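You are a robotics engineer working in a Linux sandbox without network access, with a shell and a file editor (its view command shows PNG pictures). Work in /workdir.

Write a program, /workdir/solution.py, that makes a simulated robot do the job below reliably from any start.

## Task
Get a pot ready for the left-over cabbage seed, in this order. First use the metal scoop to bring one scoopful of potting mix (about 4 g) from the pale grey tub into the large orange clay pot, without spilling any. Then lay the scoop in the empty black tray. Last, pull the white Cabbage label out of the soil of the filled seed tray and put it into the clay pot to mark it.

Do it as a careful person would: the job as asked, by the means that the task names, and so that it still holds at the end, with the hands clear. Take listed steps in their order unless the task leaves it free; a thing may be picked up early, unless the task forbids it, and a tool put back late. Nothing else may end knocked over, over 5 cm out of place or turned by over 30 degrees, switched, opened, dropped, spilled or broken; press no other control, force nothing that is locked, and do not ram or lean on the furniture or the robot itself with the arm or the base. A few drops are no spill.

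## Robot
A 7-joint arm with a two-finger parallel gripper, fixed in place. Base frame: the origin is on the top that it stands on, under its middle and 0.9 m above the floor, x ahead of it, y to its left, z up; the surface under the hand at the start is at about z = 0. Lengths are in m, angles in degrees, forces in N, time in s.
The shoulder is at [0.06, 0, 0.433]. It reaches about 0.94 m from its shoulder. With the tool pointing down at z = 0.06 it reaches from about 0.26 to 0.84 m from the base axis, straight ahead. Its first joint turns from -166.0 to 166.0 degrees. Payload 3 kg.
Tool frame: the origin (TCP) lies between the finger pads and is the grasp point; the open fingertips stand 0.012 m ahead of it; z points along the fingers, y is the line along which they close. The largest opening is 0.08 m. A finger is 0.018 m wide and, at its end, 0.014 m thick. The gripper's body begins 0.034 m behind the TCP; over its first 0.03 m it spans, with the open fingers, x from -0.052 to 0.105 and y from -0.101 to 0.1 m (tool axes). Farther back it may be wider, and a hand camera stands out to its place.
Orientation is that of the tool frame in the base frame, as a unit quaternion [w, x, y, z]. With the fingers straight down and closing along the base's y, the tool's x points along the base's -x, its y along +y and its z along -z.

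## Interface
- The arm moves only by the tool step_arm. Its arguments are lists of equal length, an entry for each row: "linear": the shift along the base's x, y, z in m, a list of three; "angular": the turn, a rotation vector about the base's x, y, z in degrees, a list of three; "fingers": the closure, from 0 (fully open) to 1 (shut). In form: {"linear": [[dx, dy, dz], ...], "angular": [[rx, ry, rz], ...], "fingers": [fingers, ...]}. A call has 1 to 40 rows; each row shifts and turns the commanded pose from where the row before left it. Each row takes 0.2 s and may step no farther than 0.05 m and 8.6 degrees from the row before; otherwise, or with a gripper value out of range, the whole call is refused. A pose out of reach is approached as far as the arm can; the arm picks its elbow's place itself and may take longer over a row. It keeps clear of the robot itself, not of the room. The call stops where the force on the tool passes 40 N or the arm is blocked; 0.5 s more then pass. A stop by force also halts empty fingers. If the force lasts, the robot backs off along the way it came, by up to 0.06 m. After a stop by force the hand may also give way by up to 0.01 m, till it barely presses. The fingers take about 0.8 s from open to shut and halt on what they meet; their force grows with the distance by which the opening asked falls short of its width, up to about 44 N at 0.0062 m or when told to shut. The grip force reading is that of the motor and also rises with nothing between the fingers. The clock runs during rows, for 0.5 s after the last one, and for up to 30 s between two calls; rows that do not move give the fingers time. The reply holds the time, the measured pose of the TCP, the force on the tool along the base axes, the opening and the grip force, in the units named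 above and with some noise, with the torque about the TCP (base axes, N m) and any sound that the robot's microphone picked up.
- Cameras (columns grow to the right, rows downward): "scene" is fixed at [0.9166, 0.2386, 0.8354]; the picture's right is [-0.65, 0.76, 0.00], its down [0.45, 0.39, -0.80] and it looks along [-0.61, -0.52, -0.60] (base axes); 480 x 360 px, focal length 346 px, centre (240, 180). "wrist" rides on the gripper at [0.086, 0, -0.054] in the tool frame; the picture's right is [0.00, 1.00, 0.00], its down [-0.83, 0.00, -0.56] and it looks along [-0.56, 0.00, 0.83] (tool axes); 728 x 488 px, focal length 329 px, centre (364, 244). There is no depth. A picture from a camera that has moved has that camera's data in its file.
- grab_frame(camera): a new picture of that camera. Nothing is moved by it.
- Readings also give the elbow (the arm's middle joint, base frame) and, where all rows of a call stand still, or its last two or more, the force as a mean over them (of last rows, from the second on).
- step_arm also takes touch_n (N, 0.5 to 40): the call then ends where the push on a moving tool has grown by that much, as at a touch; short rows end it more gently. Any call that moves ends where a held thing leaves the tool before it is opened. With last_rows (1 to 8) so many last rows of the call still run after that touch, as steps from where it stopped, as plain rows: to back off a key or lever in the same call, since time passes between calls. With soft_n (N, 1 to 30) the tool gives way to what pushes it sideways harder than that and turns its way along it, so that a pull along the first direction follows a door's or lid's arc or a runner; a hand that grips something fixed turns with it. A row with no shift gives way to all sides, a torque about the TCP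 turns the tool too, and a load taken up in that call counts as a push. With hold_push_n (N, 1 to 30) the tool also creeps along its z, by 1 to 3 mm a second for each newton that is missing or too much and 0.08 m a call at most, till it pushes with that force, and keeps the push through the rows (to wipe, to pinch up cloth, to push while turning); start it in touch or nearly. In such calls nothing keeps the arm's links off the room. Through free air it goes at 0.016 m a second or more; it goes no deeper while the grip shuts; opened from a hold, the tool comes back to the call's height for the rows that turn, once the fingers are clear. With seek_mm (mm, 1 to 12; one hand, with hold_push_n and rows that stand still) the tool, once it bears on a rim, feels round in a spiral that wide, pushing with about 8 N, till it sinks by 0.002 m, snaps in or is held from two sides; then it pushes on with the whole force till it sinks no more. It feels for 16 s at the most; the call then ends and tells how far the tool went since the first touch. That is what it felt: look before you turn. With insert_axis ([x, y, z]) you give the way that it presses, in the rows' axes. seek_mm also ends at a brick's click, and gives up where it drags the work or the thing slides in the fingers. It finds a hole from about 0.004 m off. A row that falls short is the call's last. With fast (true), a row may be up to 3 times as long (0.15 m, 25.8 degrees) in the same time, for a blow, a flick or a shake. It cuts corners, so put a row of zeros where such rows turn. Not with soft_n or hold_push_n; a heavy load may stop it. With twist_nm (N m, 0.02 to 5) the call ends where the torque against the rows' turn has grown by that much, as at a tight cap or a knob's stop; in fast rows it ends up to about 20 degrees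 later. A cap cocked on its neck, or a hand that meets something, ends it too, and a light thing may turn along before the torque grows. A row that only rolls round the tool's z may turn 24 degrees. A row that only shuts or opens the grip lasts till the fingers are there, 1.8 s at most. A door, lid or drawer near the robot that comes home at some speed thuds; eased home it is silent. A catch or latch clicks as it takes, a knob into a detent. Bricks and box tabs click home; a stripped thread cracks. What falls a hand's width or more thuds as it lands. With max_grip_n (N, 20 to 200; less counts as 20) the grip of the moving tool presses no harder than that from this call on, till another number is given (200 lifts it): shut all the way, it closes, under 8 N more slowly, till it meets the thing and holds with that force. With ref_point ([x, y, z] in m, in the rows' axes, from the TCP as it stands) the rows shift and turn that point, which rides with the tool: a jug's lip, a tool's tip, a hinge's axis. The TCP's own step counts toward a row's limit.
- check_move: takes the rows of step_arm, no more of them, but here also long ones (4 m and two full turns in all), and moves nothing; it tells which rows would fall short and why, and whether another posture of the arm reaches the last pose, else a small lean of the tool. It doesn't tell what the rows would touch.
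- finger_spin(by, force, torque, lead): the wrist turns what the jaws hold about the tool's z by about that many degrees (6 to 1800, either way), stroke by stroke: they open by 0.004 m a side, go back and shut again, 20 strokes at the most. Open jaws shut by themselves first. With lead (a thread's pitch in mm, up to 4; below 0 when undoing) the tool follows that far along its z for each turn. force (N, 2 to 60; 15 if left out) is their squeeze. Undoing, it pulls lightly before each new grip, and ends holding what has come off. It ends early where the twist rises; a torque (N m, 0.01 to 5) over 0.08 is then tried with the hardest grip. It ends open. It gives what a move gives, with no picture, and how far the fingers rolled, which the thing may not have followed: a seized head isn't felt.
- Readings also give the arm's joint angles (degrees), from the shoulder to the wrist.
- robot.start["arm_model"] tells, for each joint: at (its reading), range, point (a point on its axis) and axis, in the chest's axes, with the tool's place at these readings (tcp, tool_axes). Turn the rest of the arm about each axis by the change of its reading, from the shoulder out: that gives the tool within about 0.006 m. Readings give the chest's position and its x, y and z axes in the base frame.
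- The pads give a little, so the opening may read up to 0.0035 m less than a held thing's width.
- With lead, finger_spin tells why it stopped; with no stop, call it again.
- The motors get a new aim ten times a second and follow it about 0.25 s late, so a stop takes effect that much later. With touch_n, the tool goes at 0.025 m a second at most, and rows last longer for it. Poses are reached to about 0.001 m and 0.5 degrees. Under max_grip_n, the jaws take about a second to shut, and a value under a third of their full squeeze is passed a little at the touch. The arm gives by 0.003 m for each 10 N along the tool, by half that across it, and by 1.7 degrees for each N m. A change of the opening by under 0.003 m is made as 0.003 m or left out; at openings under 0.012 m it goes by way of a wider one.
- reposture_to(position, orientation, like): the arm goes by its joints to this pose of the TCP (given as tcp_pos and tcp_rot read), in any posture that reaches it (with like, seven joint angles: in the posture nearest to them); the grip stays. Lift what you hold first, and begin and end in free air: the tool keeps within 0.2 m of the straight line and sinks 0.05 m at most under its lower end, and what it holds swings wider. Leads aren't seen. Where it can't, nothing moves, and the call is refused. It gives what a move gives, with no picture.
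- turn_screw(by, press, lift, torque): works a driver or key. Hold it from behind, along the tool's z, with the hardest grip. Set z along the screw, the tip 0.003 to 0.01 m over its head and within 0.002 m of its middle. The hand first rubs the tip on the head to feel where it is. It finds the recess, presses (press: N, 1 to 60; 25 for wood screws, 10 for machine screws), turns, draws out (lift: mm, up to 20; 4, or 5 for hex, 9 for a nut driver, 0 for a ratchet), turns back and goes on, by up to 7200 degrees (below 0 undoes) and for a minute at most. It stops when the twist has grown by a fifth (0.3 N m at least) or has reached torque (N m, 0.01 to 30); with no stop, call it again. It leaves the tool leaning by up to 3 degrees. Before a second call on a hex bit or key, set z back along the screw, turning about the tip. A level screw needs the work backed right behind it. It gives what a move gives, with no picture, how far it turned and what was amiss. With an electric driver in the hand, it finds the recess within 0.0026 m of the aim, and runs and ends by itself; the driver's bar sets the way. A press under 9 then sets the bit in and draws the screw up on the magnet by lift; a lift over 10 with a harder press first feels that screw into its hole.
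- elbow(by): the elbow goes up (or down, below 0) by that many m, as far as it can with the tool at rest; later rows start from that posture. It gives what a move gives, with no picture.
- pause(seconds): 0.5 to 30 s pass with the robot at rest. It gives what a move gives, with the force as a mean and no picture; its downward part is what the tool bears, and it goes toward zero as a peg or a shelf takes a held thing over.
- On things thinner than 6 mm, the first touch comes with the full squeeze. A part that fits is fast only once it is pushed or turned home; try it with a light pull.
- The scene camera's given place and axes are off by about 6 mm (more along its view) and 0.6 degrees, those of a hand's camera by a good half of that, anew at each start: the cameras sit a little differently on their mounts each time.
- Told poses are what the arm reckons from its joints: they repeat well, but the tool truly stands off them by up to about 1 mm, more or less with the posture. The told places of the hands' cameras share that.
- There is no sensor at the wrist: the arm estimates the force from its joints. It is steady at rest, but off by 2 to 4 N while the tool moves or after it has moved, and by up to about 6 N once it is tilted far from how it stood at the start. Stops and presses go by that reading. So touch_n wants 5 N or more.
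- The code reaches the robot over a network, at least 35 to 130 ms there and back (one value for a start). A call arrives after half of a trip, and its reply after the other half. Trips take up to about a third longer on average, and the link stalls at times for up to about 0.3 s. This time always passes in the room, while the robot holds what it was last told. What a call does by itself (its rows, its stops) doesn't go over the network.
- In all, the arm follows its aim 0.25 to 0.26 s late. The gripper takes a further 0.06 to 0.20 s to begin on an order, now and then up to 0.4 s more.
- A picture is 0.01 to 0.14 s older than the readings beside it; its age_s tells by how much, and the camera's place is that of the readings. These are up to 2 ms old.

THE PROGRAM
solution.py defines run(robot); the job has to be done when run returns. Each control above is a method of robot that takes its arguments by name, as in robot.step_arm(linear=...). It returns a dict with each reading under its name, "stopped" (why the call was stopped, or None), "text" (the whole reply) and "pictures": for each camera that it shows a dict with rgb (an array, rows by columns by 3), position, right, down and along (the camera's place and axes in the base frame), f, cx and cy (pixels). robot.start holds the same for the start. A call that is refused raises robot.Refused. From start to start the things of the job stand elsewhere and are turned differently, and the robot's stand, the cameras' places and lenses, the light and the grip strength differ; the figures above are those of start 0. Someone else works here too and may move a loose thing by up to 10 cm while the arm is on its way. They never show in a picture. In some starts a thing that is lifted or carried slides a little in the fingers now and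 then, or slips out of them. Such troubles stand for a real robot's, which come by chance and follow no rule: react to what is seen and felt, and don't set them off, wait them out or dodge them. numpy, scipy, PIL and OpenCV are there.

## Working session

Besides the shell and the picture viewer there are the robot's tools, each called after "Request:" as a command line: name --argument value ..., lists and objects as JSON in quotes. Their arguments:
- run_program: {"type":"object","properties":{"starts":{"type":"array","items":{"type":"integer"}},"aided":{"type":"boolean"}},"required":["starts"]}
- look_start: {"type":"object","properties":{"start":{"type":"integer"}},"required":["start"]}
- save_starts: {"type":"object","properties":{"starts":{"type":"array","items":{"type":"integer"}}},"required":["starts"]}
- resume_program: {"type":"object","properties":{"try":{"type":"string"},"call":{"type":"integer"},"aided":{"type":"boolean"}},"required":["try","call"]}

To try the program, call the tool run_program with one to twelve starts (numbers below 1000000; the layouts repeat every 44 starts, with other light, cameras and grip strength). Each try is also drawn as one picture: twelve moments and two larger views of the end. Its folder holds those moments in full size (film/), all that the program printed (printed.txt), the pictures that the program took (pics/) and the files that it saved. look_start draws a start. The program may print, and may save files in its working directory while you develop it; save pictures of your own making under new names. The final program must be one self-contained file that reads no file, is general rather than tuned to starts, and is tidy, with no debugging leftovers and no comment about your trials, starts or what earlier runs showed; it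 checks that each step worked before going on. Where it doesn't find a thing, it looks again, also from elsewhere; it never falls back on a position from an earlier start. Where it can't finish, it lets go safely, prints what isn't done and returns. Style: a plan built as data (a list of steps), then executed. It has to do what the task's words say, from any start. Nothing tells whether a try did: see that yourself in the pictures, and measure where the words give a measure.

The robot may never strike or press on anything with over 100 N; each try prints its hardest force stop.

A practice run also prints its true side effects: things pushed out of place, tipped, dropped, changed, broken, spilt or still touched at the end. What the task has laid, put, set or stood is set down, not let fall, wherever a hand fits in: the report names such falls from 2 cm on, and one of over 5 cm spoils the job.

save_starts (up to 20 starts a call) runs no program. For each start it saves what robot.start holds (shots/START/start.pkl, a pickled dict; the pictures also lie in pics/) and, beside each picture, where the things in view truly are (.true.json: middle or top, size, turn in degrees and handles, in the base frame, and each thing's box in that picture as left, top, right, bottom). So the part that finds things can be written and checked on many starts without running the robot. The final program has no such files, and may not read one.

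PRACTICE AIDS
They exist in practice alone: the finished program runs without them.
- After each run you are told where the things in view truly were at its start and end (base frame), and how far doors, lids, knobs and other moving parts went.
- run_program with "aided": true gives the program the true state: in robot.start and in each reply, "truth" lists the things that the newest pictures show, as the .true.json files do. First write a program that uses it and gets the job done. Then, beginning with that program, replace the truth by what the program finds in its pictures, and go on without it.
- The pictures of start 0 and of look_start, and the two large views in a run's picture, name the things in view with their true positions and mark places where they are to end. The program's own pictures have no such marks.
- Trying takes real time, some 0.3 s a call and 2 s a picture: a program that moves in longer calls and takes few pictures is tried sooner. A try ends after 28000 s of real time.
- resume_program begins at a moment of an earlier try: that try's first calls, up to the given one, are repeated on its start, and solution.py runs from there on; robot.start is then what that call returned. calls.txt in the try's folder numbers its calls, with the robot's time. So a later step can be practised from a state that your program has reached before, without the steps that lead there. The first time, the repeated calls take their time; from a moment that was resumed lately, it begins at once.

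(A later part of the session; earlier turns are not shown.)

```bash
cd /workdir && cat src/10* src/20*
```

```text
"""Get a pot ready: a scoopful of mix into the clay pot, the scoop into the black tray, the label into the pot.

Things are found by fitting their outlines and colours to pictures of the hand's camera. Every move is chosen
from many alternatives by rehearsing them with a model of the arm. PLAN, at the end, lists the steps.
"""
from collections import Counter
from contextlib import suppress
from dataclasses import dataclass, field, replace
from itertools import product

import cv2
import numpy as np
from scipy.spatial import ConvexHull
from scipy.spatial.transform import Rotation


# ---------------------------------------------------------------- poses (4 x 4 matrices)

def shift(x=0.0, y=0.0, z=0.0):
    pose = np.eye(4)
    pose[:3, 3] = x, y, z
    return pose


def turn(axis, degrees):
    i, j = {'x': (1, 2), 'y': (2, 0), 'z': (0, 1)}[axis]
    c, s = np.cos(np.radians(degrees)), np.sin(np.radians(degrees))
    pose = np.eye(4)
    pose[[i, i, j, j], [i, j, i, j]] = c, -s, s, c
    return pose


def placed(point, yaw=0.0, pitch=0.0, roll=0.0):
    """A pose at a point; a positive pitch dips its x axis."""
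    return shift(*point) @ turn('z', yaw) @ turn('y', pitch) @ turn('x', roll)


def nudges(amounts):
    """Poses from rows of a shift and a rotation vector in degrees."""
    poses = np.tile(np.eye(4), np.shape(amounts)[:-1] + (1, 1))
    poses[..., :3, 3] = amounts[..., :3]
    poses[..., :3, :3] = Rotation.from_rotvec(amounts[..., 3:], degrees=True).as_matrix()
    return poses


def inverse(pose):
    return np.linalg.inv(pose)


def carry(pose, points):
    return np.asarray(points) @ np.swapaxes(pose[..., :3, :3], -1, -2) + pose[..., None, :3, 3]


def difference(start, end):
    """Shift and rotation vector (radians) from one pose, or stack of poses, to another."""
    spin = end[..., :3, :3] @ np.swapaxes(start[..., :3, :3], -1, -2)
    return end[..., :3, 3] - start[..., :3, 3], Rotation.from_matrix(spin).as_rotvec()


def between(start, end, step=0.03, angle=7.0):
    """Evenly spaced poses after start, up to and with end; works on stacks too."""
    start, end = np.broadcast_arrays(start, end)
    line, spin = difference(start, end)
    count = int(np.ceil(max(np.linalg.norm(line, axis=-1).max() / step,
                            np.degrees(np.linalg.norm(spin, axis=-1).max()) / angle, 1e-3)))
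    poses = []
    for part in np.arange(1, count + 1) / count:
        pose = start.copy()
        pose[..., :3, 3] += line * part
        pose[..., :3, :3] = Rotation.from_rotvec(spin * part).as_matrix() @ start[..., :3, :3]
        poses.append(pose)
    return poses


def heading(vector):
    return float(np.degrees(np.arctan2(vector[1], vector[0])))


def levelled(pose):
    return placed(pose[:3, 3], heading(pose[:3, 0]))


def unit(degrees):
    return np.array([np.cos(np.radians(degrees)), np.sin(np.radians(degrees)), 0.0])


# ---------------------------------------------------------------- the arm's shape and kinematics

SHOULDER = np.array([0.06, 0.0, 0.433])
LINKS = [shift(*SHOULDER), turn('x', -90), turn('x', 90) @ shift(z=0.316), shift(0.0825) @ turn('x', 90),
         shift(-0.0825) @ turn('x', -90) @ shift(z=0.384), turn('x', 90), shift(0.088) @ turn('x', 90)]
FLANGE_TO_TOOL = shift(z=0.207) @ turn('z', 135)
JOINT_SIGN = np.array([1, 1, 1, -1, 1, -1, 1])
JOINT_ZERO = np.array([0, 0, 0, 0, 0, 180, 45])
JOINT_LOW = np.array([-164, -99, -164, 27, -164, -33, -209])
JOINT_HIGH = np.array([164, 99, 164, 174, 164, 179, 119])
DOWN = turn('y', 180)
HAND_CAMERA = shift(0.0862, 0, -0.0542) @ turn('y', -34.2) @ turn('z', 90)

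# Balls (x, y, z, radius) that cover the links, by the index of the link's frame; 7 is the tool.
ARM_BALLS = {
    3: [(0, 0, -0.04, 0.06), (0, 0, 0.05, 0.06), (-0.08, 0.095, 0, 0.06)],
    4: [(0, 0.03, 0, 0.052), (0, 0.082, 0, 0.05), (0, 0, -0.22, 0.058), (0, 0.052, -0.17, 0.045),
        (0, 0.085, -0.11, 0.035), (0, 0.09, -0.06, 0.038)],
    5: [(0, 0, 0.009, 0.052), (0.088, 0.035, 0, 0.048), (0.088, -0.015, 0, 0.048)],
    6: [(0, 0, 0.07, 0.046), (0.025, 0.045, 0.082, 0.025), (0.045, 0.025, 0.082, 0.025),
        (0.042, 0.06, 0.085, 0.02), (0.06, 0.042, 0.085, 0.02)],
    7: [(0, y, z, r) for y in (-0.078, -0.047, -0.016, 0.016, 0.047, 0.078)
        for z, r in ((-0.056, 0.024), (-0.08, 0.028))]
       + [(0.092, 0, -0.063, 0.023), (0.06, 0, -0.085, 0.012), (-0.038, 0, -0.066, 0.02),
          (-0.038, 0, -0.088, 0.02)],
}


def frames(joints):
    """Frames of the seven links and the tool for a stack of postures (degrees)."""
    angle = np.radians(joints * JOINT_SIGN + JOINT_ZERO)
    spin = np.tile(np.eye(4), angle.shape + (1, 1))
    spin[..., 0, 0] = spin[..., 1, 1] = np.cos(angle)
    spin[..., 1, 0] = np.sin(angle)
    spin[..., 0, 1] = -np.sin(angle)
    chain = [LINKS[0] @ spin[:, 0]]
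    for i in range(1, 7):
        chain.append(chain[-1] @ LINKS[i] @ spin[:, i])
    return np.stack(chain + [chain[-1] @ FLANGE_TO_TOOL], axis=1)


def follow(joints, goals, rounds):
    """Postures that reach the goals by least joint motion, as the arm does, and their misses (m)."""
    for left in range(rounds, -1, -1):
        chain = frames(joints)
        error = np.concatenate(difference(chain[:, 7], goals), axis=1)
        if not left:
            return joints, np.linalg.norm(error * [1, 1, 1, 0.2, 0.2, 0.2], axis=1)
        axes = chain[:, :7, :3, 2] * JOINT_SIGN[:, None]
        rates = np.concatenate([np.cross(axes, chain[:, 7:, :3, 3] - chain[:, :7, :3, 3]), axes], axis=2)
        square = np.swapaxes(rates, 1, 2) @ rates + 2e-5 * np.eye(6)
        step = np.degrees(rates @ np.linalg.solve(square, error[..., None]))[..., 0]
        step /= np.maximum(1, np.abs(step).max(axis=1, keepdims=True) / 25)
        joints = np.clip(joints + step, JOINT_LOW, JOINT_HIGH)


def postures(goals, tries, near):
    """Several postures for each goal, one of them sought from near: the goals' indices and the postures."""
    index = np.repeat(np.arange(len(goals)), tries)
    rng = np.random.default_rng(0)
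    seeds = rng.uniform([-50, -20, -70, 50, -120, -20, -200], [50, 80, 70, 160, 120, 130, 110], (len(index), 7))
    seeds[:, 0] += np.degrees(np.arctan2(goals[index, 1, 3], goals[index, 0, 3] - SHOULDER[0]))
    seeds[::tries] = near
    joints, miss = follow(np.clip(seeds, JOINT_LOW, JOINT_HIGH), goals[index], 22)
    return index[miss < 5e-4], joints[miss < 5e-4]


def joint_room(joints):
    return np.minimum(joints - JOINT_LOW, JOINT_HIGH - joints).min(axis=1)


def finger_balls(opening):
    y = opening / 2
    return [(0, side * (y + out), z, r) for side in (-1, 1)
            for out, z, r in ((0.007, 0.003, 0.009), (0.012, -0.02, 0.012))]


# ---------------------------------------------------------------- room for the arm

def box_gap(points, pose, half):
    over = np.abs((points - pose[:3, 3]) @ pose[:3, :3]) - half
    return np.linalg.norm(np.maximum(over, 0), axis=-1) + np.minimum(over.max(axis=-1), 0)


def rod_gap(points, start, end, radius):
    along = np.asarray(end) - start
    part = np.clip(((points - start) * along).sum(-1) / (along * along).sum(-1), 0, 1)
    return np.linalg.norm(points - start - part[..., None] * along, axis=-1) - radius


def vessel_gap(points, pose, shape):
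    flat = np.stack([np.linalg.norm(points[..., :2] - pose[:2, 3], axis=-1), points[..., 2]], axis=-1)
    wall = shape['wall'] / 2
    return rod_gap(flat, np.array([shape['foot'] - wall, 0]),
                   [shape['rim'] - wall, shape['height'] - wall], wall)


def stand_gap(points):
    return np.minimum.reduce([
        box_gap(points, shift(-0.022, 0.045, 0.085), [0.173, 0.172, 0.016]),
        rod_gap(points, np.array([0, 0, 0.0]), [0, 0, 0.02], 0.13),
        rod_gap(points, np.array([-0.16, 0.165, 0.1]), [-0.16, 0.165, 1.4], 0.04),
        rod_gap(points, np.array([0.06, 0, 0.1]), [0.06, 0, 0.16], 0.078),
        rod_gap(points, np.array([0.06, 0, 0.16]), SHOULDER, 0.066)])


def things_gap(points, scene):
    """Distance from points to the stand and the things whose places are known."""
    gaps = [stand_gap(points)]
    gaps += [vessel_gap(points, scene[name], shape) for name, shape in VESSELS.items() if name in scene]
    if 'seed tray' in scene:
        gaps.append(box_gap(points, scene['seed tray'], TRAY_HALF + [0, 0, SEED_TRAY_HEIGHT]))
    if 'tray' in scene:
        outside = box_gap(points, scene['tray'], TRAY_HALF + [0, 0, TRAY_HEIGHT])
        hollow = box_gap(points, scene['tray'], TRAY_HALF + [-0.025, -0.025, 9])
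        gaps.append(np.maximum(outside, -hollow))
    return np.minimum.reduce(gaps)


def room_gap(points, scene):
    return np.minimum(points[..., 2], things_gap(points, scene))


def clearance(joints, scene, extra=()):
    """Least distance from the arm, and from extra balls in the tool frame, to anything else."""
    chain = frames(joints)
    least = np.full(len(joints), np.inf)
    for link, balls in ARM_BALLS.items():
        balls = np.array(list(balls) + list(extra if link == 7 else ()))
        points = carry(chain[:, link], balls[:, :3])
        gap = room_gap(points, scene)
        if link >= 5:
            across = chain[:, 1, None, :3, 2] * 0.07
            gap = np.minimum.reduce([gap, rod_gap(points, SHOULDER - across, SHOULDER + across, 0.065),
                                     rod_gap(points, SHOULDER, chain[:, 2, None, :3, 3], 0.065)])
        if link == 7:
            gap = np.minimum(gap, rod_gap(points, chain[:, 3, None, :3, 3], chain[:, 4, None, :3, 3], 0.045))
        least = np.minimum(least, (gap - balls[:, 3]).min(axis=1))
    return least
```

```bash
cd /workdir && cat src/15* src/30* src/40*
```

```text
# ---------------------------------------------------------------- the things of the job (m)

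VESSELS = {'tub': dict(rim=0.078, foot=0.055, height=0.112, wall=0.0012),
           'pot': dict(rim=0.078, foot=0.048, height=0.14, wall=0.008),
           'green pot': dict(rim=0.042, foot=0.03, height=0.089, wall=0.003)}
TRAY_HALF = np.array([0.27, 0.1375, 0.0])
TRAY_FLOOR, TRAY_HEIGHT, SEED_TRAY_HEIGHT = 0.006, 0.057, 0.082

GRAIN_WIDTH = 0.0055
MIX_PER_AREA = 6450.0  # grams of spread mix to a square metre of what its dark grains hide

# The scoop's frame lies where the handle joins the bowl: x to the lip, z out of the bowl.
SCOOP_REST = shift(z=0.0246) @ turn('x', -11)
SCOOP_LIP = np.array([0.13, 0.0, -0.0175])
BOWL = np.array([  # x, half width, height of the rim, height of the keel
    (0.0, 0.0353, 0.0083, -0.023), (0.03, 0.0368, 0.0089, -0.0235), (0.06, 0.0377, 0.0096, -0.0235),
    (0.08, 0.0375, 0.0081, -0.0235), (0.095, 0.0365, 0.0046, -0.0235), (0.108, 0.0337, -0.0006, -0.023),
    (0.119, 0.0267, -0.007, -0.0215), (0.127, 0.0169, -0.0121, -0.019), (0.13, 0.004, -0.017, -0.0175)])
HANDLE = np.array([  # x, height of the axis, radius
    (-0.003, -0.002, 0.0079), (-0.0216, -0.001, 0.0076), (-0.0324, -0.0005, 0.0089), (-0.043, 0.0, 0.0101),
    (-0.053, 0.0005, 0.0108), (-0.068, 0.0015, 0.0111), (-0.078, 0.002, 0.0106)])


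def bowl_point(x, across):
    """Points of the bowl's skin; across runs from -1 at the right rim to 1 at the left."""
    width, rim, keel = (np.interp(x, BOWL[:, 0], BOWL[:, i]) for i in (1, 2, 3))
    sweep = 2 * np.arctan2(rim - keel, width)
    radius = width / np.sin(sweep)
    return np.stack(np.broadcast_arrays(x, radius * np.sin(sweep * across),
                                        keel + radius * (1 - np.cos(sweep * across))), axis=-1)


SCOOP_BALLS = np.array([(*bowl_point(x, across), 0.0) for x in (0, 0.03, 0.06, 0.09, 0.115, 0.128)
                        for across in (-1, -0.5, 0, 0.5, 1)] + [(x, 0, z, r) for x, z, r in HANDLE])
SCOOP_MIDDLE = shift(0.02)

# The label's frame lies in the middle of its top edge: x out of its face, z along it and up.
LABEL_TOP = 0.142
LABEL_BALLS = np.array([(0, y, z, 0.001) for y in (-0.012, 0.012) for z in np.linspace(0, -0.1, 6)])


# ---------------------------------------------------------------- planning and moving

class Setback(Exception):
    """A step went wrong in a way that another attempt may mend."""


class Unreachable(Setback):
    """The arm cannot make a move."""


class Shifted(Setback):
    """What the hand holds has to be taken anew."""


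def dense(keys, step=0.04, angle=8.0):
    return [pose for start, end in zip(keys, keys[1:]) for pose in between(start, end, step, angle)]


def rows_along(path):
    """How many rows at full stride it takes to follow path[:][i]."""
    steps = [difference(start, end) for start, end in zip(path, path[1:])]
    return sum(np.maximum(np.linalg.norm(line, axis=-1) / 0.04, np.linalg.norm(spin, axis=-1) / 0.14)
               for line, spin in steps)


def rehearse(joints, index, path, scene, balls, gap):
    """Follow path[:][index] from each posture: costs (inf where it fails) and end postures."""
    cost, joints = np.zeros(len(joints)), joints.copy()
    for goals in path:
        live = np.flatnonzero(np.isfinite(cost))
        if not len(live):
            break
        after, miss = follow(joints[live], goals[index[live]], 3)
        free, room = clearance(after, scene, balls), joint_room(after)
        stride = np.abs(after - joints[live]).max(axis=1)
        twist = (after[:, 2] / 150) ** 2 + (after[:, 4] / 200) ** 2 + np.exp(-np.abs(after[:, 1]) / 6) / 3
        strain = np.exp(-np.clip(free, 0, 1) / 0.012) + np.exp(-room / 8) + (stride / 30) ** 2 + twist
        fine = (miss < 1e-3) & (free > gap) & (room > 2.5) & (stride < 24)
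        cost[live] += np.where(fine, strain / len(path), np.inf)
        joints[live] = after
    return cost, joints


def cheapest(cost, count):
    return np.argsort(cost)[:min(count, np.isfinite(cost).sum())]


@dataclass
class Moves:
    """Alternative moves: number i goes through keys[:][i]. Balls are what rides with the tool."""
    keys: list
    prices: np.ndarray = 0.0
    balls: list = ()
    gap: float = 0.003

    def __post_init__(self):
        self.keys = np.array(self.keys)
        self.prices = np.broadcast_to(self.prices, self.keys.shape[1])

    def __getitem__(self, i):
        return list(self.keys[:, i])

    def cost_from(self, joints, index, scene, lenience=0.0):
        path = dense([self.keys[0], *self.keys])
        cost, after = rehearse(joints, index, path, scene, self.balls, max(self.gap - lenience, 0.001))
        return cost + self.prices[index], after

    def options(self, scene, near, tries):
        """Postures at the first key from which the move can be made: number, posture, cost, end posture."""
        tool = np.array(ARM_BALLS[7] + list(self.balls))
        free = (room_gap(carry(self.keys, tool[:, :3]), scene) - tool[:, 3]).min(axis=(0, 2))
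        fit = np.flatnonzero(free > self.gap)
        if not len(fit):
            return fit, np.zeros((0, 7)), np.zeros(0), np.zeros((0, 7))
        index, joints = postures(self.keys[0, fit], max(3, tries // len(fit)), near)
        cost, after = self.cost_from(joints, fit[index], scene)
        best = cheapest(cost, len(cost))
        return fit[index[best]], joints[best], cost[best], after[best]

    def possible(self, scene, near, tries):
        """The numbers of the moves that can be made, cheapest first, and their costs."""
        index, _, cost, _ = self.options(scene, near, tries)
        first = np.sort(np.unique(index, return_index=True)[1])
        return index[first], cost[first]

    def onward(self, joints, scene):
        """Costs, by posture and move, of going straight to the move and making it."""
        source, index = np.divmod(np.arange(len(joints) * len(self.prices)), len(self.prices))
        link = [frames(joints)[source, 7], self.keys[0, index]]
        cost, there = rehearse(joints[source], np.arange(len(index)), dense(link), scene, self.balls, self.gap)
        live = np.isfinite(cost)
        cost[live] += self.cost_from(there[live], index[live], scene)[0]
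        return (cost + rows_along(link) / 150).reshape(len(joints), -1)


def ranked(cost, after, then, scene, count):
    """The cheapest of some plans, with the cost of going on from their end postures."""
    best = cheapest(cost, count)
    if then is None or not len(best):
        return best
    return best[cheapest(cost[best] + then.onward(after[best], scene).min(axis=1), count)]


def steered(start, goals, detours):
    """Tool poses that lead the arm from a posture toward each goal posture, by way of a detour."""
    middles = np.clip((start + goals) / 2 + detours, JOINT_LOW + 10, JOINT_HIGH - 10)
    joints, way = np.tile(start, (len(goals), 1)), []
    for target in (middles, goals):
        for left in range(int(np.abs(target - joints).max() / 10) + 2, 0, -1):
            way.append(frames(joints + (target - joints) / left)[:, 7])
            joints = follow(joints, way[-1], 2)[0]
    return way


class Arm:
    """The robot's controls, in terms of poses."""

    def __init__(self, robot):
        self.robot = robot
        self.reading = robot.start
        self.aim = self.pose
        self.fingers = 1.0 - round(min(self.opening, 0.08) / 0.08, 2)
        self.held = []
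        self.chance = np.random.default_rng(1)

    @property
    def pose(self):
        pose = shift(*self.reading['tcp_pos'])
        pose[:3, :3] = Rotation.from_quat(np.roll(self.reading['tcp_rot'], -1)).as_matrix()
        return pose

    @property
    def joints(self):
        return np.array(self.reading['joint angles'], float)

    @property
    def opening(self):
        return self.reading['gripper_width']

    def note(self, reading):
        self.reading = reading
        stopped = reading['stopped'] or ''
        if stopped or 'is now the measured' in reading['text']:
            self.aim = self.pose
        if self.held and ('left the tool' in stopped or self.opening < 0.0003):
            self.held = []
            raise Setback('it slipped out of the fingers')
        return stopped

    def rows(self, path):
        line, spin = difference(np.array([self.aim] + path[:-1]), np.array(path))
        return dict(linear=line.tolist(), angular=np.degrees(spin).tolist(), fingers=[self.fingers] * len(path))

    def move(self, keys, step=0.04, angle=8.0, **limits):
        """Go through the poses in straight lines. With touch_n, tells whether something was met."""
        path = dense([self.aim, *keys], step, angle)
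        for first in range(0, len(path), 40):
            part = path[first:first + 40]
            rows, self.aim = self.rows(part), part[-1]
            stopped = self.note(self.robot.step_arm(**rows, **limits))
            if stopped and 'touch_n' in limits:
                return True
            if stopped:
                raise Setback(f'the arm stopped: {stopped}')
        if np.linalg.norm(self.pose[:3, 3] - path[-1][:3, 3]) > 0.012:
            raise Setback('the arm fell short of its aim')
        return False

    def open(self, width):
        self.held = []
        self.set_fingers(1.0 - width / 0.08)

    def set_fingers(self, closure):
        self.fingers = closure
        self.note(self.robot.step_arm(**self.rows([self.aim])))

    def wait(self, seconds):
        self.note(self.robot.pause(seconds=seconds))

    def glide(self, moves, scene):
        """Go gently, in a straight line, to the first pose of the cheapest move. Gives its number."""
        for number in cheapest(moves.onward(self.joints[None], scene)[0], 4):
            if self.within_reach(moves[number]):
                self.move(moves[number][:1], 0.025, 5)
                return number
        raise Unreachable('there is no straight way there')

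    def approach(self, moves, scene, then=None):
        """Choose a move that leaves one of then possible, and travel to its first pose. Gives its number."""
        index, goals, cost, after = moves.options(scene, self.joints, 900)
        best = ranked(cost + np.linalg.norm(goals - self.joints, axis=1) / 800, after, then, scene, 80)
        if not len(best):
            raise Unreachable('it is out of reach')
        for sway in (0, 25, 40, 40, 55, 55, 55, 70, 70, 70, 85, 85):
            some = np.resize(best, 160) if sway else best
            way = steered(self.joints, goals[some], self.chance.normal(0, sway, (len(some), 7)))
            cost, there = self.rehearsed(way, scene, 0.025)
            own, after = moves.cost_from(there, index[some], scene)
            cost = cost + own + rows_along([self.aim] + way) / (80 if self.held else 150)
            for i in ranked(cost, after, then, scene, 16)[:6]:
                travel, number = self.thinned([poses[i] for poses in way]), index[some[i]]
                if self.is_free(travel, scene) and self.within_reach(travel + moves[number][1:]):
                    self.move(travel)
                    left = moves.cost_from(self.joints[None], np.array([number]), scene, 0.003)[0][0]
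                    if np.isfinite(left) and self.within_reach(moves[number]):
                        return number
                    break
        raise Unreachable('no way there was found for the arm')

    def rehearsed(self, way, scene, gap):
        """Costs and end postures of some ways from here, which keep a gap or at least the present one."""
        balls, count = finger_balls(self.opening) + self.held, len(way[0])
        gap = min(gap, clearance(self.joints[None], scene, balls)[0] - 0.002)
        return rehearse(np.tile(self.joints, (count, 1)), np.arange(count), way, scene, balls, gap)

    def is_free(self, keys, scene):
        """Rehearse one way in steps so short that no thin rim can hide between two of them."""
        way = np.array(dense([self.aim, *keys], 0.02, 5))[:, None]
        return np.isfinite(self.rehearsed(way, scene, 0.018)[0][0])

    def thinned(self, way):
        """The way without the poses that lie less than a row beyond the one before."""
        kept = [self.aim]
        for pose, ahead in zip(way, way[1:]):
            if rows_along([kept[-1], ahead]) > 1:
                kept.append(pose)
        return kept[1:] + way[-1:]

    def within_reach(self, keys):
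        try:
            return 'would fall short' not in self.robot.check_move(**self.rows(dense([self.aim, *keys], 1, 90)[:40]))
        except self.robot.Refused:
            return True


# ---------------------------------------------------------------- pictures

def corners(low, high):
    return np.array(list(product(*zip(low, high))))


def white_of(picture):
    """The colour of the whitest things in a picture, which always shows the white fingers."""
    pixels = picture['rgb'].reshape(-1, 3)
    least = pixels.min(axis=1)
    return np.median(pixels[least >= np.percentile(least, 94)], axis=0)


def edge_field(lab, blur):
    """Edges as complex numbers at twice the angle of their normal, measured against their surroundings."""
    smooth = cv2.GaussianBlur(lab, (0, 0), blur)
    edges = (((cv2.Sobel(smooth, -1, 1, 0) + 1j * cv2.Sobel(smooth, -1, 0, 1)) * (blur / 8)) ** 2).sum(axis=-1)
    strength = np.abs(edges).astype(np.float32)
    return edges / (0.4 * strength + cv2.GaussianBlur(strength, (0, 0), 2.5 * blur) + 0.4)


def planes(numbers):
    return np.stack([numbers.real, numbers.imag], axis=-1).astype(np.float32)


class View:
    """A picture of the hand's camera; mount is the correction to the camera's told pose."""

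    def __init__(self, picture, white, mount):
        self.rgb = np.ascontiguousarray(picture['rgb'])
        self.told = shift(*picture['position'])
        axes = np.column_stack([picture[axis] for axis in ('right', 'down', 'along')])
        self.told[:3, :3] = Rotation.from_matrix(axes).as_matrix()
        self.mount, self.focal = mount, picture['f']
        self.centre = np.array([picture['cx'], picture['cy']]) - 0.5
        self.tool = self.told @ inverse(HAND_CAMERA)
        self.lab = cv2.cvtColor(np.minimum(self.rgb / white * 0.9, 1).astype(np.float32), cv2.COLOR_RGB2Lab)
        self.clear = np.pad(np.ones(np.array(self.rgb.shape[:2]) - 6, np.float32), 3)
        self.fields = {}

    def hide_robot(self, opening):
        for side in (-1, 1):
            near = side * (opening / 2 - 0.001)
            tip = corners((-0.01, near, -0.01), (0.01, near + side * 0.017, 0.014))
            root = corners((-0.012, near, -0.034), (0.012, near + side * 0.03, -0.02))
            self.hide(carry(self.tool, np.vstack([tip, root])))
        self.hide(corners((-0.195, -0.125, 0.07), (0.15, 0.215, 0.1)))
        return self

    @property
    def camera(self):
        return self.told @ self.mount

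    def project(self, points):
        """Pixels of points, as complex numbers: column + row * 1j."""
        local = (points - self.camera[:3, 3]) @ self.camera[:3, :3]
        depth = np.maximum(local[..., 2], 0.01)
        return (local[..., 0] + 1j * local[..., 1]) * (self.focal / depth) + complex(*self.centre)

    def outline(self, points):
        """Mask of the convex outline of some points."""
        mask = np.zeros(self.clear.shape, np.uint8)
        pixels = self.project(points[(points - self.camera[:3, 3]) @ self.camera[:3, 2] > 0.01])
        if len(pixels) > 2:
            hull = cv2.convexHull(np.column_stack([pixels.real, pixels.imag]).round().astype(np.int32))
            cv2.fillConvexPoly(mask, hull, 1)
        return mask

    def hide(self, points):
        self.clear *= 1 - cv2.dilate(self.outline(points), np.ones((7, 7), np.uint8))

    def sample(self, image, pixels):
        """Values of an image at pixels; zero outside it."""
        flat = pixels.reshape(-1, pixels.shape[-1]).astype(np.complex64)
        values = cv2.remap(image, flat.real.copy(), flat.imag.copy(), cv2.INTER_LINEAR)
        return values.reshape(pixels.shape + image.shape[2:])

    def edges(self, blur):
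        if blur not in self.fields:
            self.fields[blur] = planes(edge_field(self.lab, blur))
        return self.fields[blur]

    def tinted(self, tint):
        if tint not in self.fields:
            self.fields[tint] = tint(*cv2.split(cv2.GaussianBlur(self.lab, (0, 0), 1.5))).astype(np.float32)
        return self.fields[tint]
```

```bash
cd /workdir && cat src/50* 
```

```text
# ---------------------------------------------------------------- finding things by their outlines and colours

def ramp(values, zero, one):
    return np.clip((values - zero) / (one - zero), 0, 1)


# A tint tells, from 0 to 1, how well Lab colours suit a thing.
def anything(light, red, yellow):
    return np.ones_like(light)


def orange(light, red, yellow):
    return ramp(red, 9, 17) * ramp(yellow, 6, 14)


def green(light, red, yellow):
    return ramp(red, -2, -8)


def pale(light, red, yellow):
    return ramp(light, 35, 52) * ramp(np.hypot(red, yellow - 2), 14, 8)


def silver(light, red, yellow):
    return ramp(light, 25, 45) * ramp(np.hypot(red - 1, yellow + 2), 13, 7)


def black(light, red, yellow):
    return ramp(light, 52, 42) * ramp(light, -10, 12) * ramp(red + yellow, 7, 2)


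def brown(light, red, yellow):
    return ramp(light, 52, 44) * ramp(light, 12, 19) * ramp(red + yellow, 6, 12)


def wire(points, radius=0.0):
    """Edges along a line of points, as rows: place, direction and the offset of the outline from the line."""
    points = np.array(points, float)
    steps = np.diff(points, axis=0)
    radius = np.broadcast_to(radius, len(points))
    return np.column_stack([points[:-1] + steps / 2, steps / np.linalg.norm(steps, axis=1, keepdims=True),
                            (radius[:-1] + radius[1:]) / 2])


def ring(radius, height, count=48):
    return np.array([unit(angle) * radius + [0, 0, height] for angle in np.linspace(0, 360, count + 1)])


def rectangle(half_length, half_width, height, spacing=0.015, rounding=0.015):
    sides = []
    for quarter, (out, along) in enumerate(2 * [(half_length, half_width), (half_width, half_length)]):
        ends = [(out, side * (along - rounding), height) for side in (-1, 1)]
        sides.append(wire(carry(turn('z', 90 * quarter), np.linspace(*ends, int(2 * along / spacing)))))
    return np.vstack(sides)


@dataclass
class Look:
    """How a thing shows: its edges, points of its skin with their tint, and how it may lie on the bench."""
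    edges: np.ndarray
    skin: np.ndarray
    tint: object
    least_edge: float
    freedom: tuple
    yaws: tuple = (0,)
    rest: np.ndarray = field(default_factory=shift)


def vessel_look(shape, tint, least_edge):
    rim, height = shape['rim'], shape['height']
    edges = np.vstack([wire(ring(rim, height - 0.001)), wire(ring(rim - shape['wall'], height, 24))])
    return Look(edges, ring(rim - shape['wall'] / 2 - 0.002, height - 0.002, 24), tint, least_edge,
                (0.004, 0.004, 0, 0, 0, 0))


def tray_look(half_length, half_width, height, floor, tint):
    skin = np.array(list(product(np.arange(-7, 8, 2) / 8 * half_length, np.arange(-3, 4, 2) / 4 * half_width, [floor])))
    return Look(rectangle(half_length, half_width, height), skin, tint, 0.5,
                (0.004, 0.004, 0, 0, 0, 1), np.arange(0, 180, 1.5))


def scoop_look():
    along = np.r_[np.linspace(0, 0.108, 14), 0.114, 0.119, 0.123, 0.127, 0.129, 0.13]
    x = np.linspace(-0.012, -0.076, 13)
    height, radius = (np.interp(-x, -HANDLE[:, 0], HANDLE[:, i]) for i in (1, 2))
    axis = np.column_stack([x, 0 * x, height])
    butt = [(-0.078 - 0.006 * np.cos(angle), 0.0106 * np.sin(angle), 0.002) for angle in np.linspace(-1.2, 1.2, 4)]
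    edges = [wire(bowl_point(along, -1)), wire(bowl_point(along, 1)), wire(axis, radius), wire(axis, -radius),
             wire(butt), wire(np.linspace(bowl_point(0, -1), bowl_point(0, 1), 13))]
    bowl = bowl_point(np.linspace(0.015, 0.1, 5)[:, None], np.linspace(-0.8, 0.8, 4)).reshape(-1, 3)
    return Look(np.vstack(edges), np.vstack([bowl, axis[::2]]), silver, 0.5,
                (0.004, 0.004, 0, 10, 0, 3), np.arange(0, 360, 4), shift(z=SCOOP_REST[2, 3]))


def label_look():
    lines = [((0, -0.009, 0), (0, 0.009, 0))] + [((0, y, -0.004), (0, y, -0.054)) for y in (-0.012, 0.012)]
    skin = np.array(list(product([0], (-0.007, 0, 0.007), np.linspace(-0.006, -0.052, 6))))
    return Look(np.vstack([wire(np.linspace(*line, 11)) for line in lines]), skin, pale, 0.5,
                (0.003, 0.003, 0, 0, 0, 15), np.arange(0, 180, 15), shift(z=LABEL_TOP))


def fallen_label_look():
    lines = [np.linspace((0, -0.009, 0), (0, 0.009, 0), 5)]
    for y in (-0.012, 0.012):
        lines += [np.linspace((0, y, -0.004), (0, y, -0.087), 12), np.linspace((0, y, -0.087), (0, 0, -0.102), 5)]
    skin = np.array(list(product([0], (-0.007, 0, 0.007), np.linspace(-0.006, -0.085, 8))))
    return Look(np.vstack([wire(line) for line in lines]), skin, pale, 0.7, (0.003, 0.003, 0, 0, 0, 4),
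                np.arange(0, 360, 6), shift(z=SEED_TRAY_HEIGHT + 0.002) @ turn('y', -90))


LOOKS = {'tub': vessel_look(VESSELS['tub'], pale, 0.42), 'pot': vessel_look(VESSELS['pot'], orange, 0.42),
         'green pot': vessel_look(VESSELS['green pot'], green, 0.4), 'scoop': scoop_look(),
         'label': label_look(), 'fallen label': fallen_label_look(),
         'tray': tray_look(*TRAY_HALF[:2], TRAY_HEIGHT, 0.03, black),
         'seed tray': tray_look(0.262, 0.1305, SEED_TRAY_HEIGHT, SEED_TRAY_HEIGHT, brown)}


def agreement(look, poses, views, blur):
    """For each pose: how well edges and tint agree with the views, and how many whole views that rests on."""
    places = carry(poses, look.edges[:, :3])
    ahead = places + look.edges[:, 3:6] @ np.swapaxes(poses[:, :3, :3], 1, 2) * 0.001
    edge, seen, tint, shown = np.zeros((4, len(poses)))
    for view in views:
        pixels = view.project(places)
        normal = (view.project(ahead) - pixels) * 1j
        normal /= np.abs(normal) + 1e-9
        depth = np.maximum((places - view.camera[:3, 3]) @ view.camera[:3, 2], 0.01)
        pixels = pixels + normal * look.edges[:, 6] * view.focal / depth
        clear = view.sample(view.clear, pixels)
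        edge += (clear * (view.sample(view.edges(blur), pixels) * planes(normal ** 2)).sum(axis=-1)).mean(axis=1)
        seen += clear.mean(axis=1)
        pixels = view.project(carry(poses, look.skin))
        clear = view.sample(view.clear, pixels)
        tint += (clear * view.sample(view.tinted(look.tint), pixels)).mean(axis=1)
        shown += clear.mean(axis=1)
    return edge / (seen + 0.08), tint / (shown + 0.02), seen


@dataclass
class Fit:
    pose: np.ndarray
    edge: float
    tint: float
    seen: float

    def holds(self, look, seen):
        return self.edge > look.least_edge and self.edge + self.tint > 1.15 and self.seen > seen

    def is_missing(self):
        return self.seen > 0.2 and (self.edge < 0.28 or self.edge + self.tint < 1)


def fitted(look, pose, views, freedom=None, frame=None, blurs=(2, 2, 2, 1, 1, 1, 1, 1), count=160):
    """The pose near a given one that agrees best with the views; it is free to shift and turn in a frame."""
    if frame is None:
        frame = levelled(pose)
    rng = np.random.default_rng(0)
    middle, spread = np.zeros(6), np.diag(np.array(freedom or look.freedom, float))
    for blur in blurs:
        amounts = middle + rng.normal(size=(count, len(spread))) @ spread
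        amounts[0] = middle
        edge, tint, _ = agreement(look, frame @ nudges(amounts) @ inverse(frame) @ pose, views, blur)
        best = amounts[np.argsort(-edge - tint)[:count // 10]]
        spread = np.vstack([(best - middle) * np.sqrt(0.6 / len(best)), spread * 0.35])
        middle = best.mean(axis=0)
    pose = frame @ nudges(middle) @ inverse(frame) @ pose
    return Fit(pose, *(value[0] for value in agreement(look, pose[None], views, blurs[-1])))


def candidates(look, views, area, reach, count, cell=0.004):
    """The likeliest poses within reach (x, y) of an area's middle, by correlation with plan views."""
    places = carry(look.rest, np.vstack([look.edges[:, :3], look.skin]))
    normals = look.edges[:, 3:6] @ look.rest[:3, :3].T @ [1j, -1, 0]
    spots = places @ [1, 1j, 0] + np.pad(normals * look.edges[:, 6], (0, len(look.skin)))
    heights = np.round(places[:, 2] / 0.008) * 0.008
    pad, half = int(np.abs(spots).max() / cell) + 1, (np.array(reach) / cell).astype(int)
    x, y = np.meshgrid(*(np.arange(-size, size + 1) * cell for size in half + pad))

    def plan(height):
        total = np.zeros(x.shape + (4,), np.float32)
        for view in views:
            pixels = view.project(carry(area, np.dstack([x, y, 0 * x + height])))
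            edges = cv2.GaussianBlur(planes(edge_field(view.sample(view.lab, pixels), 0.7)), (0, 0), 0.7)
            clear = cv2.erode(view.sample(view.clear, pixels), None)
            total += np.dstack([edges, view.sample(view.tinted(look.tint), pixels), 0 * x + 1]) * clear[..., None]
        return cv2.split(total / (total[..., 3:] + 0.3))

    plans = {height: plan(height) for height in np.unique(heights)}
    best, best_yaw = np.full((2, *x[pad:-pad, pad:-pad].shape), -np.inf)
    for yaw in look.yaws:
        spin = np.exp(1j * np.radians(yaw))
        score = np.zeros(best.shape, np.float32)
        for i, (spot, height) in enumerate(zip(np.round(spots * spin / cell) + pad * (1 + 1j), heights)):
            row, column = int(spot.imag), int(spot.real)
            window = np.s_[row:row + best.shape[0], column:column + best.shape[1]]
            if i < len(normals):
                weight = (normals[i] * spin) ** 2 / len(normals)
                score += plans[height][0][window] * float(weight.real) + plans[height][1][window] * float(weight.imag)
            else:
                score += plans[height][2][window] * (0.6 / len(look.skin))
        best_yaw[score > best] = yaw
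        best = np.maximum(best, score)
    peaks = np.argwhere(best == cv2.dilate(best, np.ones((7, 7))))
    return [area @ placed((*(peak[::-1] - half) * cell, 0), best_yaw[tuple(peak)]) @ look.rest
            for peak in peaks[np.argsort(-best[tuple(peaks.T)])[:count]]]


def found(look, views, area, reach, known=None):
    """The best fit in an area. A pose known from before is kept unless another is clearly better."""
    fits = [(fitted(look, pose, views), 0.0) for pose in candidates(look, views, area, reach, 5)]
    if known is not None:
        fits.append((fitted(look, known, views), 0.2))
    return max(fits, key=lambda entry: entry[0].edge + entry[0].tint + entry[1])[0]


def camera_mount(view):
    """The correction to the camera's told pose, from where the open fingers show in a picture."""
    lines = np.array([  # edges of one finger in the tool frame (mm)
        [(8.8, 49, -6.2), (8.8, 49, 6.5)], [(8, 48.1, -6.5), (-8, 48.3, -6.5)],
        [(-8.8, 40.8, -6.4), (-8.8, 47.8, -6.4)], [(5, 42, 11.1), (5, 54, 11.1)],
        [(8.8, 53.9, -6.2), (8.8, 53.5, 6.5)], [(8.8, 55.4, -7.1), (10.5, 65, -23.7)],
        [(8.8, 48, -7.3), (10.5, 57.2, -23.8)], [(-8.8, 48.3, -6.5), (-10.5, 56.5, -21.2)]]) / 1000
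    edges = np.vstack([wire(np.linspace(*line * [1, side, 1], 9)) for line in lines for side in (-1, 1)])
    look = Look(edges, edges[:1, :3], anything, 0.4, (0.003, 0.003, 0.005, 0, 0, 0.2))
    fit = fitted(look, view.tool, [view], frame=view.told, blurs=(8, 8, 4, 4, 4, 2, 2, 2, 1, 1, 1, 1), count=400)
    if fit.edge < look.least_edge:
        return np.eye(4)
    return inverse(view.told) @ view.tool @ inverse(fit.pose) @ view.told


def roll_of(grip):
    """The angle by which the fingers' closing line is rolled about the scoop's handle."""
    return np.degrees(np.arctan(grip[2, 1] / grip[1, 1]))


def scoop_in_hand(view, grip):
    """The held scoop's pose; from a known grip it may have slid, rolled, or swung about the closing line."""
    look, pose = replace(LOOKS['scoop'], tint=anything), view.tool @ inverse(grip)
    frame = shift(*view.tool[:3, 3] - pose[:3, 3]) @ pose @ turn('x', roll_of(grip))
    best = None
    for swing in (0, 6, -6, 12, 18, 26):
        swung = frame @ turn('y', swing) @ inverse(frame) @ pose
        fit = fitted(look, swung, [view], (0.003, 0.0007, 0.0015, 4, 2.5, 0.7), frame,
                     blurs=(4, 4, 4, 2, 2, 2, 1, 1, 1), count=240)
        best = fit if best is None or fit.edge > best.edge else best
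        if best.edge > 0.68:
            break
    return best


def load_of(view, scoop):
    """Grams of mix that show in the bowl, and the share of them that lies at the lip."""
    x = np.arange(0, 0.126, 0.0007)
    floor = carry(scoop, bowl_point(x[:, None], np.linspace(-0.7, 0.7, 80)) + [0, 0, GRAIN_WIDTH / 2])
    pixels = view.project(floor)
    left, right = view.project(carry(scoop, [(0.001, y, BOWL[0, 2]) for y in (0.03, -0.03)]))
    shown = (pixels.imag > 1) & (((pixels - left) / (right - left)).imag < -0.017)
    light = view.sample(view.lab[..., 0], pixels) * shown
    bright = np.percentile(light[shown], 80)
    bare = np.maximum(cv2.morphologyEx(light, cv2.MORPH_CLOSE, np.ones((71, 31))), 0.7 * bright)
    grain = np.median(np.r_[light[shown & (light < 0.42 * bare)], [0.18 * bright] * 100])
    dark = shown * ramp((light - grain) / (bare - grain), 0.27, 0.13)
    sight = floor - view.camera[:3, 3]
    sight /= np.linalg.norm(sight, axis=-1, keepdims=True)
    area = np.abs((np.cross(*np.gradient(floor, axis=(0, 1))) * sight).sum(axis=-1))
    grams = (dark * area).sum(axis=1) * MIX_PER_AREA
    return grams.sum(), grams[x > 0.108].sum() / (grams.sum() + 0.1)


def label_shows_in(view, pot):
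    """Whether something long and pale lies inside the pot."""
    shape = VESSELS['pot']
    inside = view.outline(carry(pot, ring(shape['rim'] - shape['wall'] - 0.004, shape['height']))) * view.clear
    light, red, yellow = cv2.split(view.lab)
    mask = (inside > 0) & (np.hypot(red, yellow) < 0.45 * light) & (light > 22)
    outlines = cv2.findContours(mask.astype(np.uint8), cv2.RETR_EXTERNAL, cv2.CHAIN_APPROX_SIMPLE)[0]
    longest = max((max(cv2.minAreaRect(outline)[1]) for outline in outlines), default=0)
    return longest / view.focal * np.linalg.norm(view.camera[:3, 3] - pot[:3, 3]) > 0.03
```

```bash
cd /workdir && cat src/60* 
```

```text
# ---------------------------------------------------------------- grips and paths

def lifted(poses, *heights):
    return [shift(z=height) @ poses for height in heights]


def riding(balls, grip):
    """A held thing's balls in the tool frame; a grip is the tool's pose in the thing's frame."""
    return np.column_stack([carry(inverse(grip), balls[:, :3]), balls[:, 3]]).tolist()


def handle_grip(back, lean, roll, flip, shallow=0.0):
    return shift(-back, 0, 0.001) @ turn('x', roll) @ shift(z=shallow) @ turn('y', -lean) @ turn('z', flip) @ DOWN


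def dip_of(grip):
    """The angle by which the fingers point down across the scoop's length."""
    return np.degrees(np.arctan2(np.hypot(*grip[1:3, 2]), grip[0, 2]))


def working_grips():
    """Grips from behind, in which the hand's camera looks into the bowl."""
    choices = list(product((0.05, 0.043), (57, 53), (0, -11, 11, -22, 22)))
    return (np.array([handle_grip(back, lean, roll, 180) for back, lean, roll in choices]),
            np.array([(0.05 - back) * 20 + (57 - lean) / 20 + abs(roll) / 80 for back, lean, roll in choices]))


def fetching_grips():
    """Any grip on the handle's straight part, which serves to set the scoop elsewhere."""
    choices = list(product((0.054, 0.068), (-35, -15, 0, 25, 50), range(0, 360, 10), (0, 180), (0, 0.003)))
    return (np.array([handle_grip(*choice) for choice in choices]),
            np.array([4 * (back - 0.054) + abs(lean) / 300 + 30 * shallow for back, lean, _, _, shallow in choices]))


def label_grips(most_skew):
    """Pinches of the label's faces at a top corner. Skew gains reach, but much of it wedges the label in the soil."""
    skews = np.linspace(-most_skew, most_skew, 7)
    choices = list(product((-1, 1), range(10, 91, 10), skews, (0, 180), (0.004, 0.008, 0.012)))
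    grips = [shift(0, -side * aside, aside / 2 - 0.01) @ turn('z', side * 90 + skew) @ turn('y', dip + 90)
             @ turn('z', flip) for side, dip, skew, flip, aside in choices]
    return np.array(grips), np.array([(skew / 10) ** 2 + aside * 40 + (90 - dip) / 200
                                      for _, dip, skew, _, aside in choices])


# A path of the scoop lists, for its lip: the way ahead of a vessel's axis, the height, the pitch and the roll.
def hovering(shape):
    """Nose up over a vessel, where the camera sees the rim on both sides of the handle."""
    return 0.06, shape['height'] + 0.065, -10, 0


def digging_path(depth, top):
    """Down by the near wall and across the middle, so as not to shove the tub; then up, and far back."""
    return [hovering(VESSELS['tub']), (0, 0.16, 45, 0), (-0.012, 0.122, 60, 0), (-0.02, depth + 0.03, 66, 0),
            (-0.02, depth, 66, 0), (0.014, depth, 52, 0), (0.02, 0.05, 44, 0), (0.022, 0.08, 36, 0),
            (0.025, 0.14, 20, 0), (0.02, 0.18, -5, 0), (0.02, 0.21, -15, 0), (0.02, top, -30, 0), (0.02, top, -48, 0)]


def pouring_path(shape, over):
    """The lip curls up and keeps mix back, so the scoop is rolled over as well as tipped."""
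    path = [(0.01, 0.05, -8, 0), (0, 0.01, 18, 0), (0, -0.008, 35, 0), (0.012, -0.022, 47, np.copysign(30, over)),
            (0.015, -0.022, 47, over), (0.015, 0.06, 47, over)]
    return [hovering(shape)] + [(ahead, shape['height'] + height, pitch, roll) for ahead, height, pitch, roll in path]


def scoop_moves(paths, place, grip, prices=0.0):
    """Each of the paths at a place, from every side that faces the robot."""
    yaws = heading(place[:3, 3] - SHOULDER) + np.arange(-105, 106, 15)
    keys = [[placed(place[:3, 3], yaw) @ placed((ahead, 0, height), 0, pitch)
             @ shift(*-SCOOP_LIP) @ turn('x', roll) @ grip for ahead, height, pitch, roll in path]
            for yaw, path in product(yaws, paths)]
    return Moves(np.swapaxes(keys, 0, 1), np.resize(prices, len(keys)), finger_balls(0.022), gap=0.008)


def pouring_moves(scene, name, grip, rolls=(-140, 140)):
    paths = [pouring_path(VESSELS[name], over) for over in rolls]
    return scoop_moves(paths, scene[name], grip, (140 - np.abs(rolls)) / 50)


def looking_moves(target, bearing, back, height):
    """Poses that show a target clear of the fingers, from above and back along a bearing."""
    tools, prices = [], []
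    for swing, part, roll in product((0, -15, 15), (1, 0.75, 1.25), range(0, 360, 45)):
        eye = target - unit(bearing + swing) * back * part + [0, 0, height]
        dip = np.degrees(np.arctan2(height, back * part))
        tools.append(placed(eye, bearing + swing, dip + 90) @ turn('z', roll) @ turn('x', -8) @ inverse(HAND_CAMERA))
        prices.append(abs(swing) / 150 + abs(part - 1) / 3)
    return Moves([tools], np.array(prices), finger_balls(0.08), gap=0.03)


def scoop_room(poses, scene):
    """Distance from scoops in these poses to the things around them, the bench left aside."""
    points = carry(np.array(poses), SCOOP_BALLS[:, :3])
    return (things_gap(points, scene) - SCOOP_BALLS[:, 3]).min(axis=-1)


def headroom(poses, scene):
    """The least room that scoops have while they are lifted straight up."""
    return scoop_room(lifted(poses, 0.02, 0.05, 0.08, 0.11), scene).min(axis=0)


def on_bench(poses, scene):
    """Whether scoops in these poses lie between things that stand on the bench, and so away from its edges."""
    feet = [ring(0.13, 0), carry(scene['scoop'], SCOOP_BALLS[:, :3])]
    feet += [carry(scene[name], corners(-TRAY_HALF, TRAY_HALF)) for name in ('tray', 'seed tray')]
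    sides = ConvexHull(np.vstack(feet)[:, :2]).equations
    bowl = carry(poses, [(0, 0, 0), (0.08, 0, 0)])[..., :2]
    return (bowl @ sides[:, :2].T + sides[:, 2] < 0.001).all(axis=(-1, -2))


def route_is_free(route, scene):
    poses = np.array(dense(route, 0.02))
    room = scoop_room(poses, scene).min()
    return on_bench(poses, scene).all() and room > min(0.012, scoop_room(route[0], scene) - 0.002)


def grasping_moves(poses, grips, prices):
    tools = (poses[:, None] @ grips).reshape(-1, 4, 4)
    return Moves(lifted(tools, 0.11, 0.04, 0), np.tile(prices, len(poses)), finger_balls(0.044), gap=0.002)


def taking_moves(scene):
    return grasping_moves(scene['scoop'][None], *working_grips())


def regrasp_places(scene, near):
    """Free places between the stand and the tub where the scoop can be given a working grip, and their costs."""
    toward = shift(SHOULDER[0]) @ turn('z', heading(scene['tub'][:3, 3] - SHOULDER))
    spots = np.random.default_rng(0).uniform([0.15, -0.25, 0, 0, 0, -180], [0.6, 0.25, 0, 0, 0, 180], (12000, 6))
    poses = toward @ nudges(spots) @ inverse(SCOOP_MIDDLE) @ SCOOP_REST
    poses = poses[on_bench(poses, scene) & (scoop_room(poses, scene) > 0.02)][:1200]
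    room = headroom(poses, scene)
    poses, room = poses[room > 0.02], room[room > 0.02]
    moves = grasping_moves(poses, working_grips()[0][:1], [0.0])
    index, cost = replace(moves, gap=0.004).possible(scene, near, 2500)
    return poses[index[cost < 0.6]], (cost + np.exp(-room[index] / 0.02))[cost < 0.6]


def fetching_moves(scene, near):
    """Take the scoop any way that suits and set it down for a working grip."""
    scoop = scene['scoop']
    grips, prices = fetching_grips()
    index, prices = grasping_moves(scoop[None], grips, prices).possible(scene, near, 900)
    grips, prices = grips[index[prices < 1]][:30], prices[prices < 1][:30]
    places, costs = regrasp_places(scene, near)
    if not len(grips) or not len(places):
        raise Unreachable('the handle lies out of reach')
    costs = costs + rows_along([scoop, places]) / 60
    routes = []
    for i, lift in product(cheapest(costs, 60), (0.015, 0.15)):
        route = [scoop, shift(z=lift) @ scoop, *lifted(places[i], lift, 0.012, 0.001)]
        if route_is_free(route, scene):
            routes.append((route, costs[i] + lift * 5))
    choices = list(product(zip(grips, prices), sorted(routes, key=lambda route: route[1])[:24]))
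    keys = [lifted(scoop @ grip, 0.11, 0.04) + [pose @ grip for pose in route] + lifted(route[-1] @ grip, 0.11)
            for (grip, _), (route, _) in choices]
    if not choices:
        raise Unreachable('the scoop cannot be lifted here')
    prices = np.array([price + cost for (_, price), (_, cost) in choices])
    return Moves(np.swapaxes(keys, 0, 1), prices, finger_balls(0.044), gap=0.002)


def drawing_moves(scene, near):
    """Press the shut fingers into the bowl and draw the scoop out to where its handle lies free."""
    scoop = scene['scoop']
    floor = levelled(scoop) @ shift(z=BOWL[:, 3].min())
    presses = np.array([floor @ placed((x, 0, 0), toward, lean) @ turn('z', spin)
                        @ shift(z=0.012 + 0.007 * np.tan(np.radians(lean))) @ DOWN for x, lean, toward, spin
                        in product((0.05, 0.07), (10, 22, 33), range(0, 360, 20), (0, -25, 25, 180))])
    hand = [(0, y, -0.02, 0.012) for y in (-0.012, 0.012)]
    index, _ = Moves(lifted(presses, 0.09, 0), 0.0, hand, gap=0.004).possible(scene, near, 1500)
    pulls = []
    for bearing, length in product(range(0, 360, 15), (0.07, 0.1, 0.13, 0.16)):
        pull = shift(*unit(bearing) * length)
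        handle = carry(pull @ scoop, [(-0.04, 0, 0.04)])[0]
        cramp = max(0, 0.3 - np.hypot(*(handle - SHOULDER)[:2])) + max(0, 0.1 - things_gap(handle, scene))
        if route_is_free([scoop, pull @ scoop], scene):
            pulls.append((pull, 15 * cramp + 2 * length))
    choices = list(product(index[:30], sorted(pulls, key=lambda pull: pull[1])[:16]))
    if not choices:
        raise Unreachable('the scoop lies out of reach')
    keys = [lifted(presses[i], 0.09, 0.012, 0) + lifted(pull @ presses[i], 0, 0.11) for i, (pull, _) in choices]
    return Moves(np.swapaxes(keys, 0, 1), np.array([price for _, (_, price) in choices]), hand, gap=0.004)


def laying_moves(scene, grip):
    """A scoop that has sagged in the fingers meets the floor with its lip and swings back as it is lowered."""
    roll = np.clip(-roll_of(grip), -11, 11)
    floor = scene['tray'] @ shift(z=TRAY_FLOOR + SCOOP_REST[2, 3])
    poses = np.array([floor @ placed((x, y, 0), yaw, 0, roll) @ inverse(SCOOP_MIDDLE)
                      for x, y, yaw in product(np.linspace(-0.12, 0.12, 7), (-0.03, 0, 0.03), range(0, 360, 15))])
    room = scoop_room(poses, scene)
    poses, room = poses[room > 0.02], room[room > 0.02]
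    tools = poses @ grip @ turn('y', min(0.0, dip_of(grip) - 32))
    return Moves(lifted(tools, 0.15, 0.07, 0.014, 0.001), np.exp(-room / 0.025), finger_balls(0.04), gap=0.002)


def pulling_moves(scene, name, most_skew):
    """Take the label by its faces if it stands, and by its edges if it has fallen."""
    if name == 'label':
        grips, prices = label_grips(most_skew)
        return Moves(lifted(scene[name] @ grips, 0.06, 0.045, 0.03, 0.015, 0), prices, finger_balls(0.026))
    grips = [shift(0.012, 0, -0.025) @ turn('y', -90 - lean) @ turn('z', flip)
             for lean, flip in product(range(-30, 31, 10), (0, 180))]
    return Moves(lifted(scene[name] @ np.array(grips), 0.06, 0.012, 0), np.repeat(np.linspace(0.6, 0, 7), 2))


def sliding_moves(scene, pull):
    """Press the shut fingers on the middle of the seed tray and slide it over the bench."""
    tray = scene['seed tray']
    rim = carry(shift(*pull) @ tray, rectangle(*TRAY_HALF[:2], TRAY_HEIGHT)[:, :3])
    if things_gap(rim, {name: scene[name] for name in scene if name != 'seed tray'}).min() < 0.01:
        raise Unreachable('there is no room to slide the seed tray')
    middle = tray @ shift(z=SEED_TRAY_HEIGHT + 0.012)
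    presses = np.array([middle @ turn('z', yaw) @ DOWN for yaw in range(0, 360, 20)])
    return Moves(lifted(presses, 0.11, 0.012, 0) + lifted(shift(*pull) @ presses, 0, 0.11))


def planting_moves(scene, grip, opening):
    """The label as deep in the pot as the hand allows; it may be tipped far about the fingers' closing line."""
    across = turn('z', 90 * round(abs(grip[1, 1]))) @ shift(z=0.05) @ grip
    turns = [placed((0, 0, 0), yaw, pitch, roll) @ across
             for yaw, pitch, roll in product(range(0, 360, 20), (0, -20, 20), range(-75, 76, 15))]
    choices = list(product(np.arange(0.066, 0.125, 0.007), [tool for tool in turns if tool[2, 2] < -0.7]))
    tools = np.array([scene['pot'] @ shift(z=height) @ tool for height, tool in choices])
    return Moves(lifted(tools, 0.17, 0.08, 0.02, 0), np.array([height * 40 for height, _ in choices]),
                 finger_balls(opening) + riding(LABEL_BALLS, grip), gap=0.005)
```

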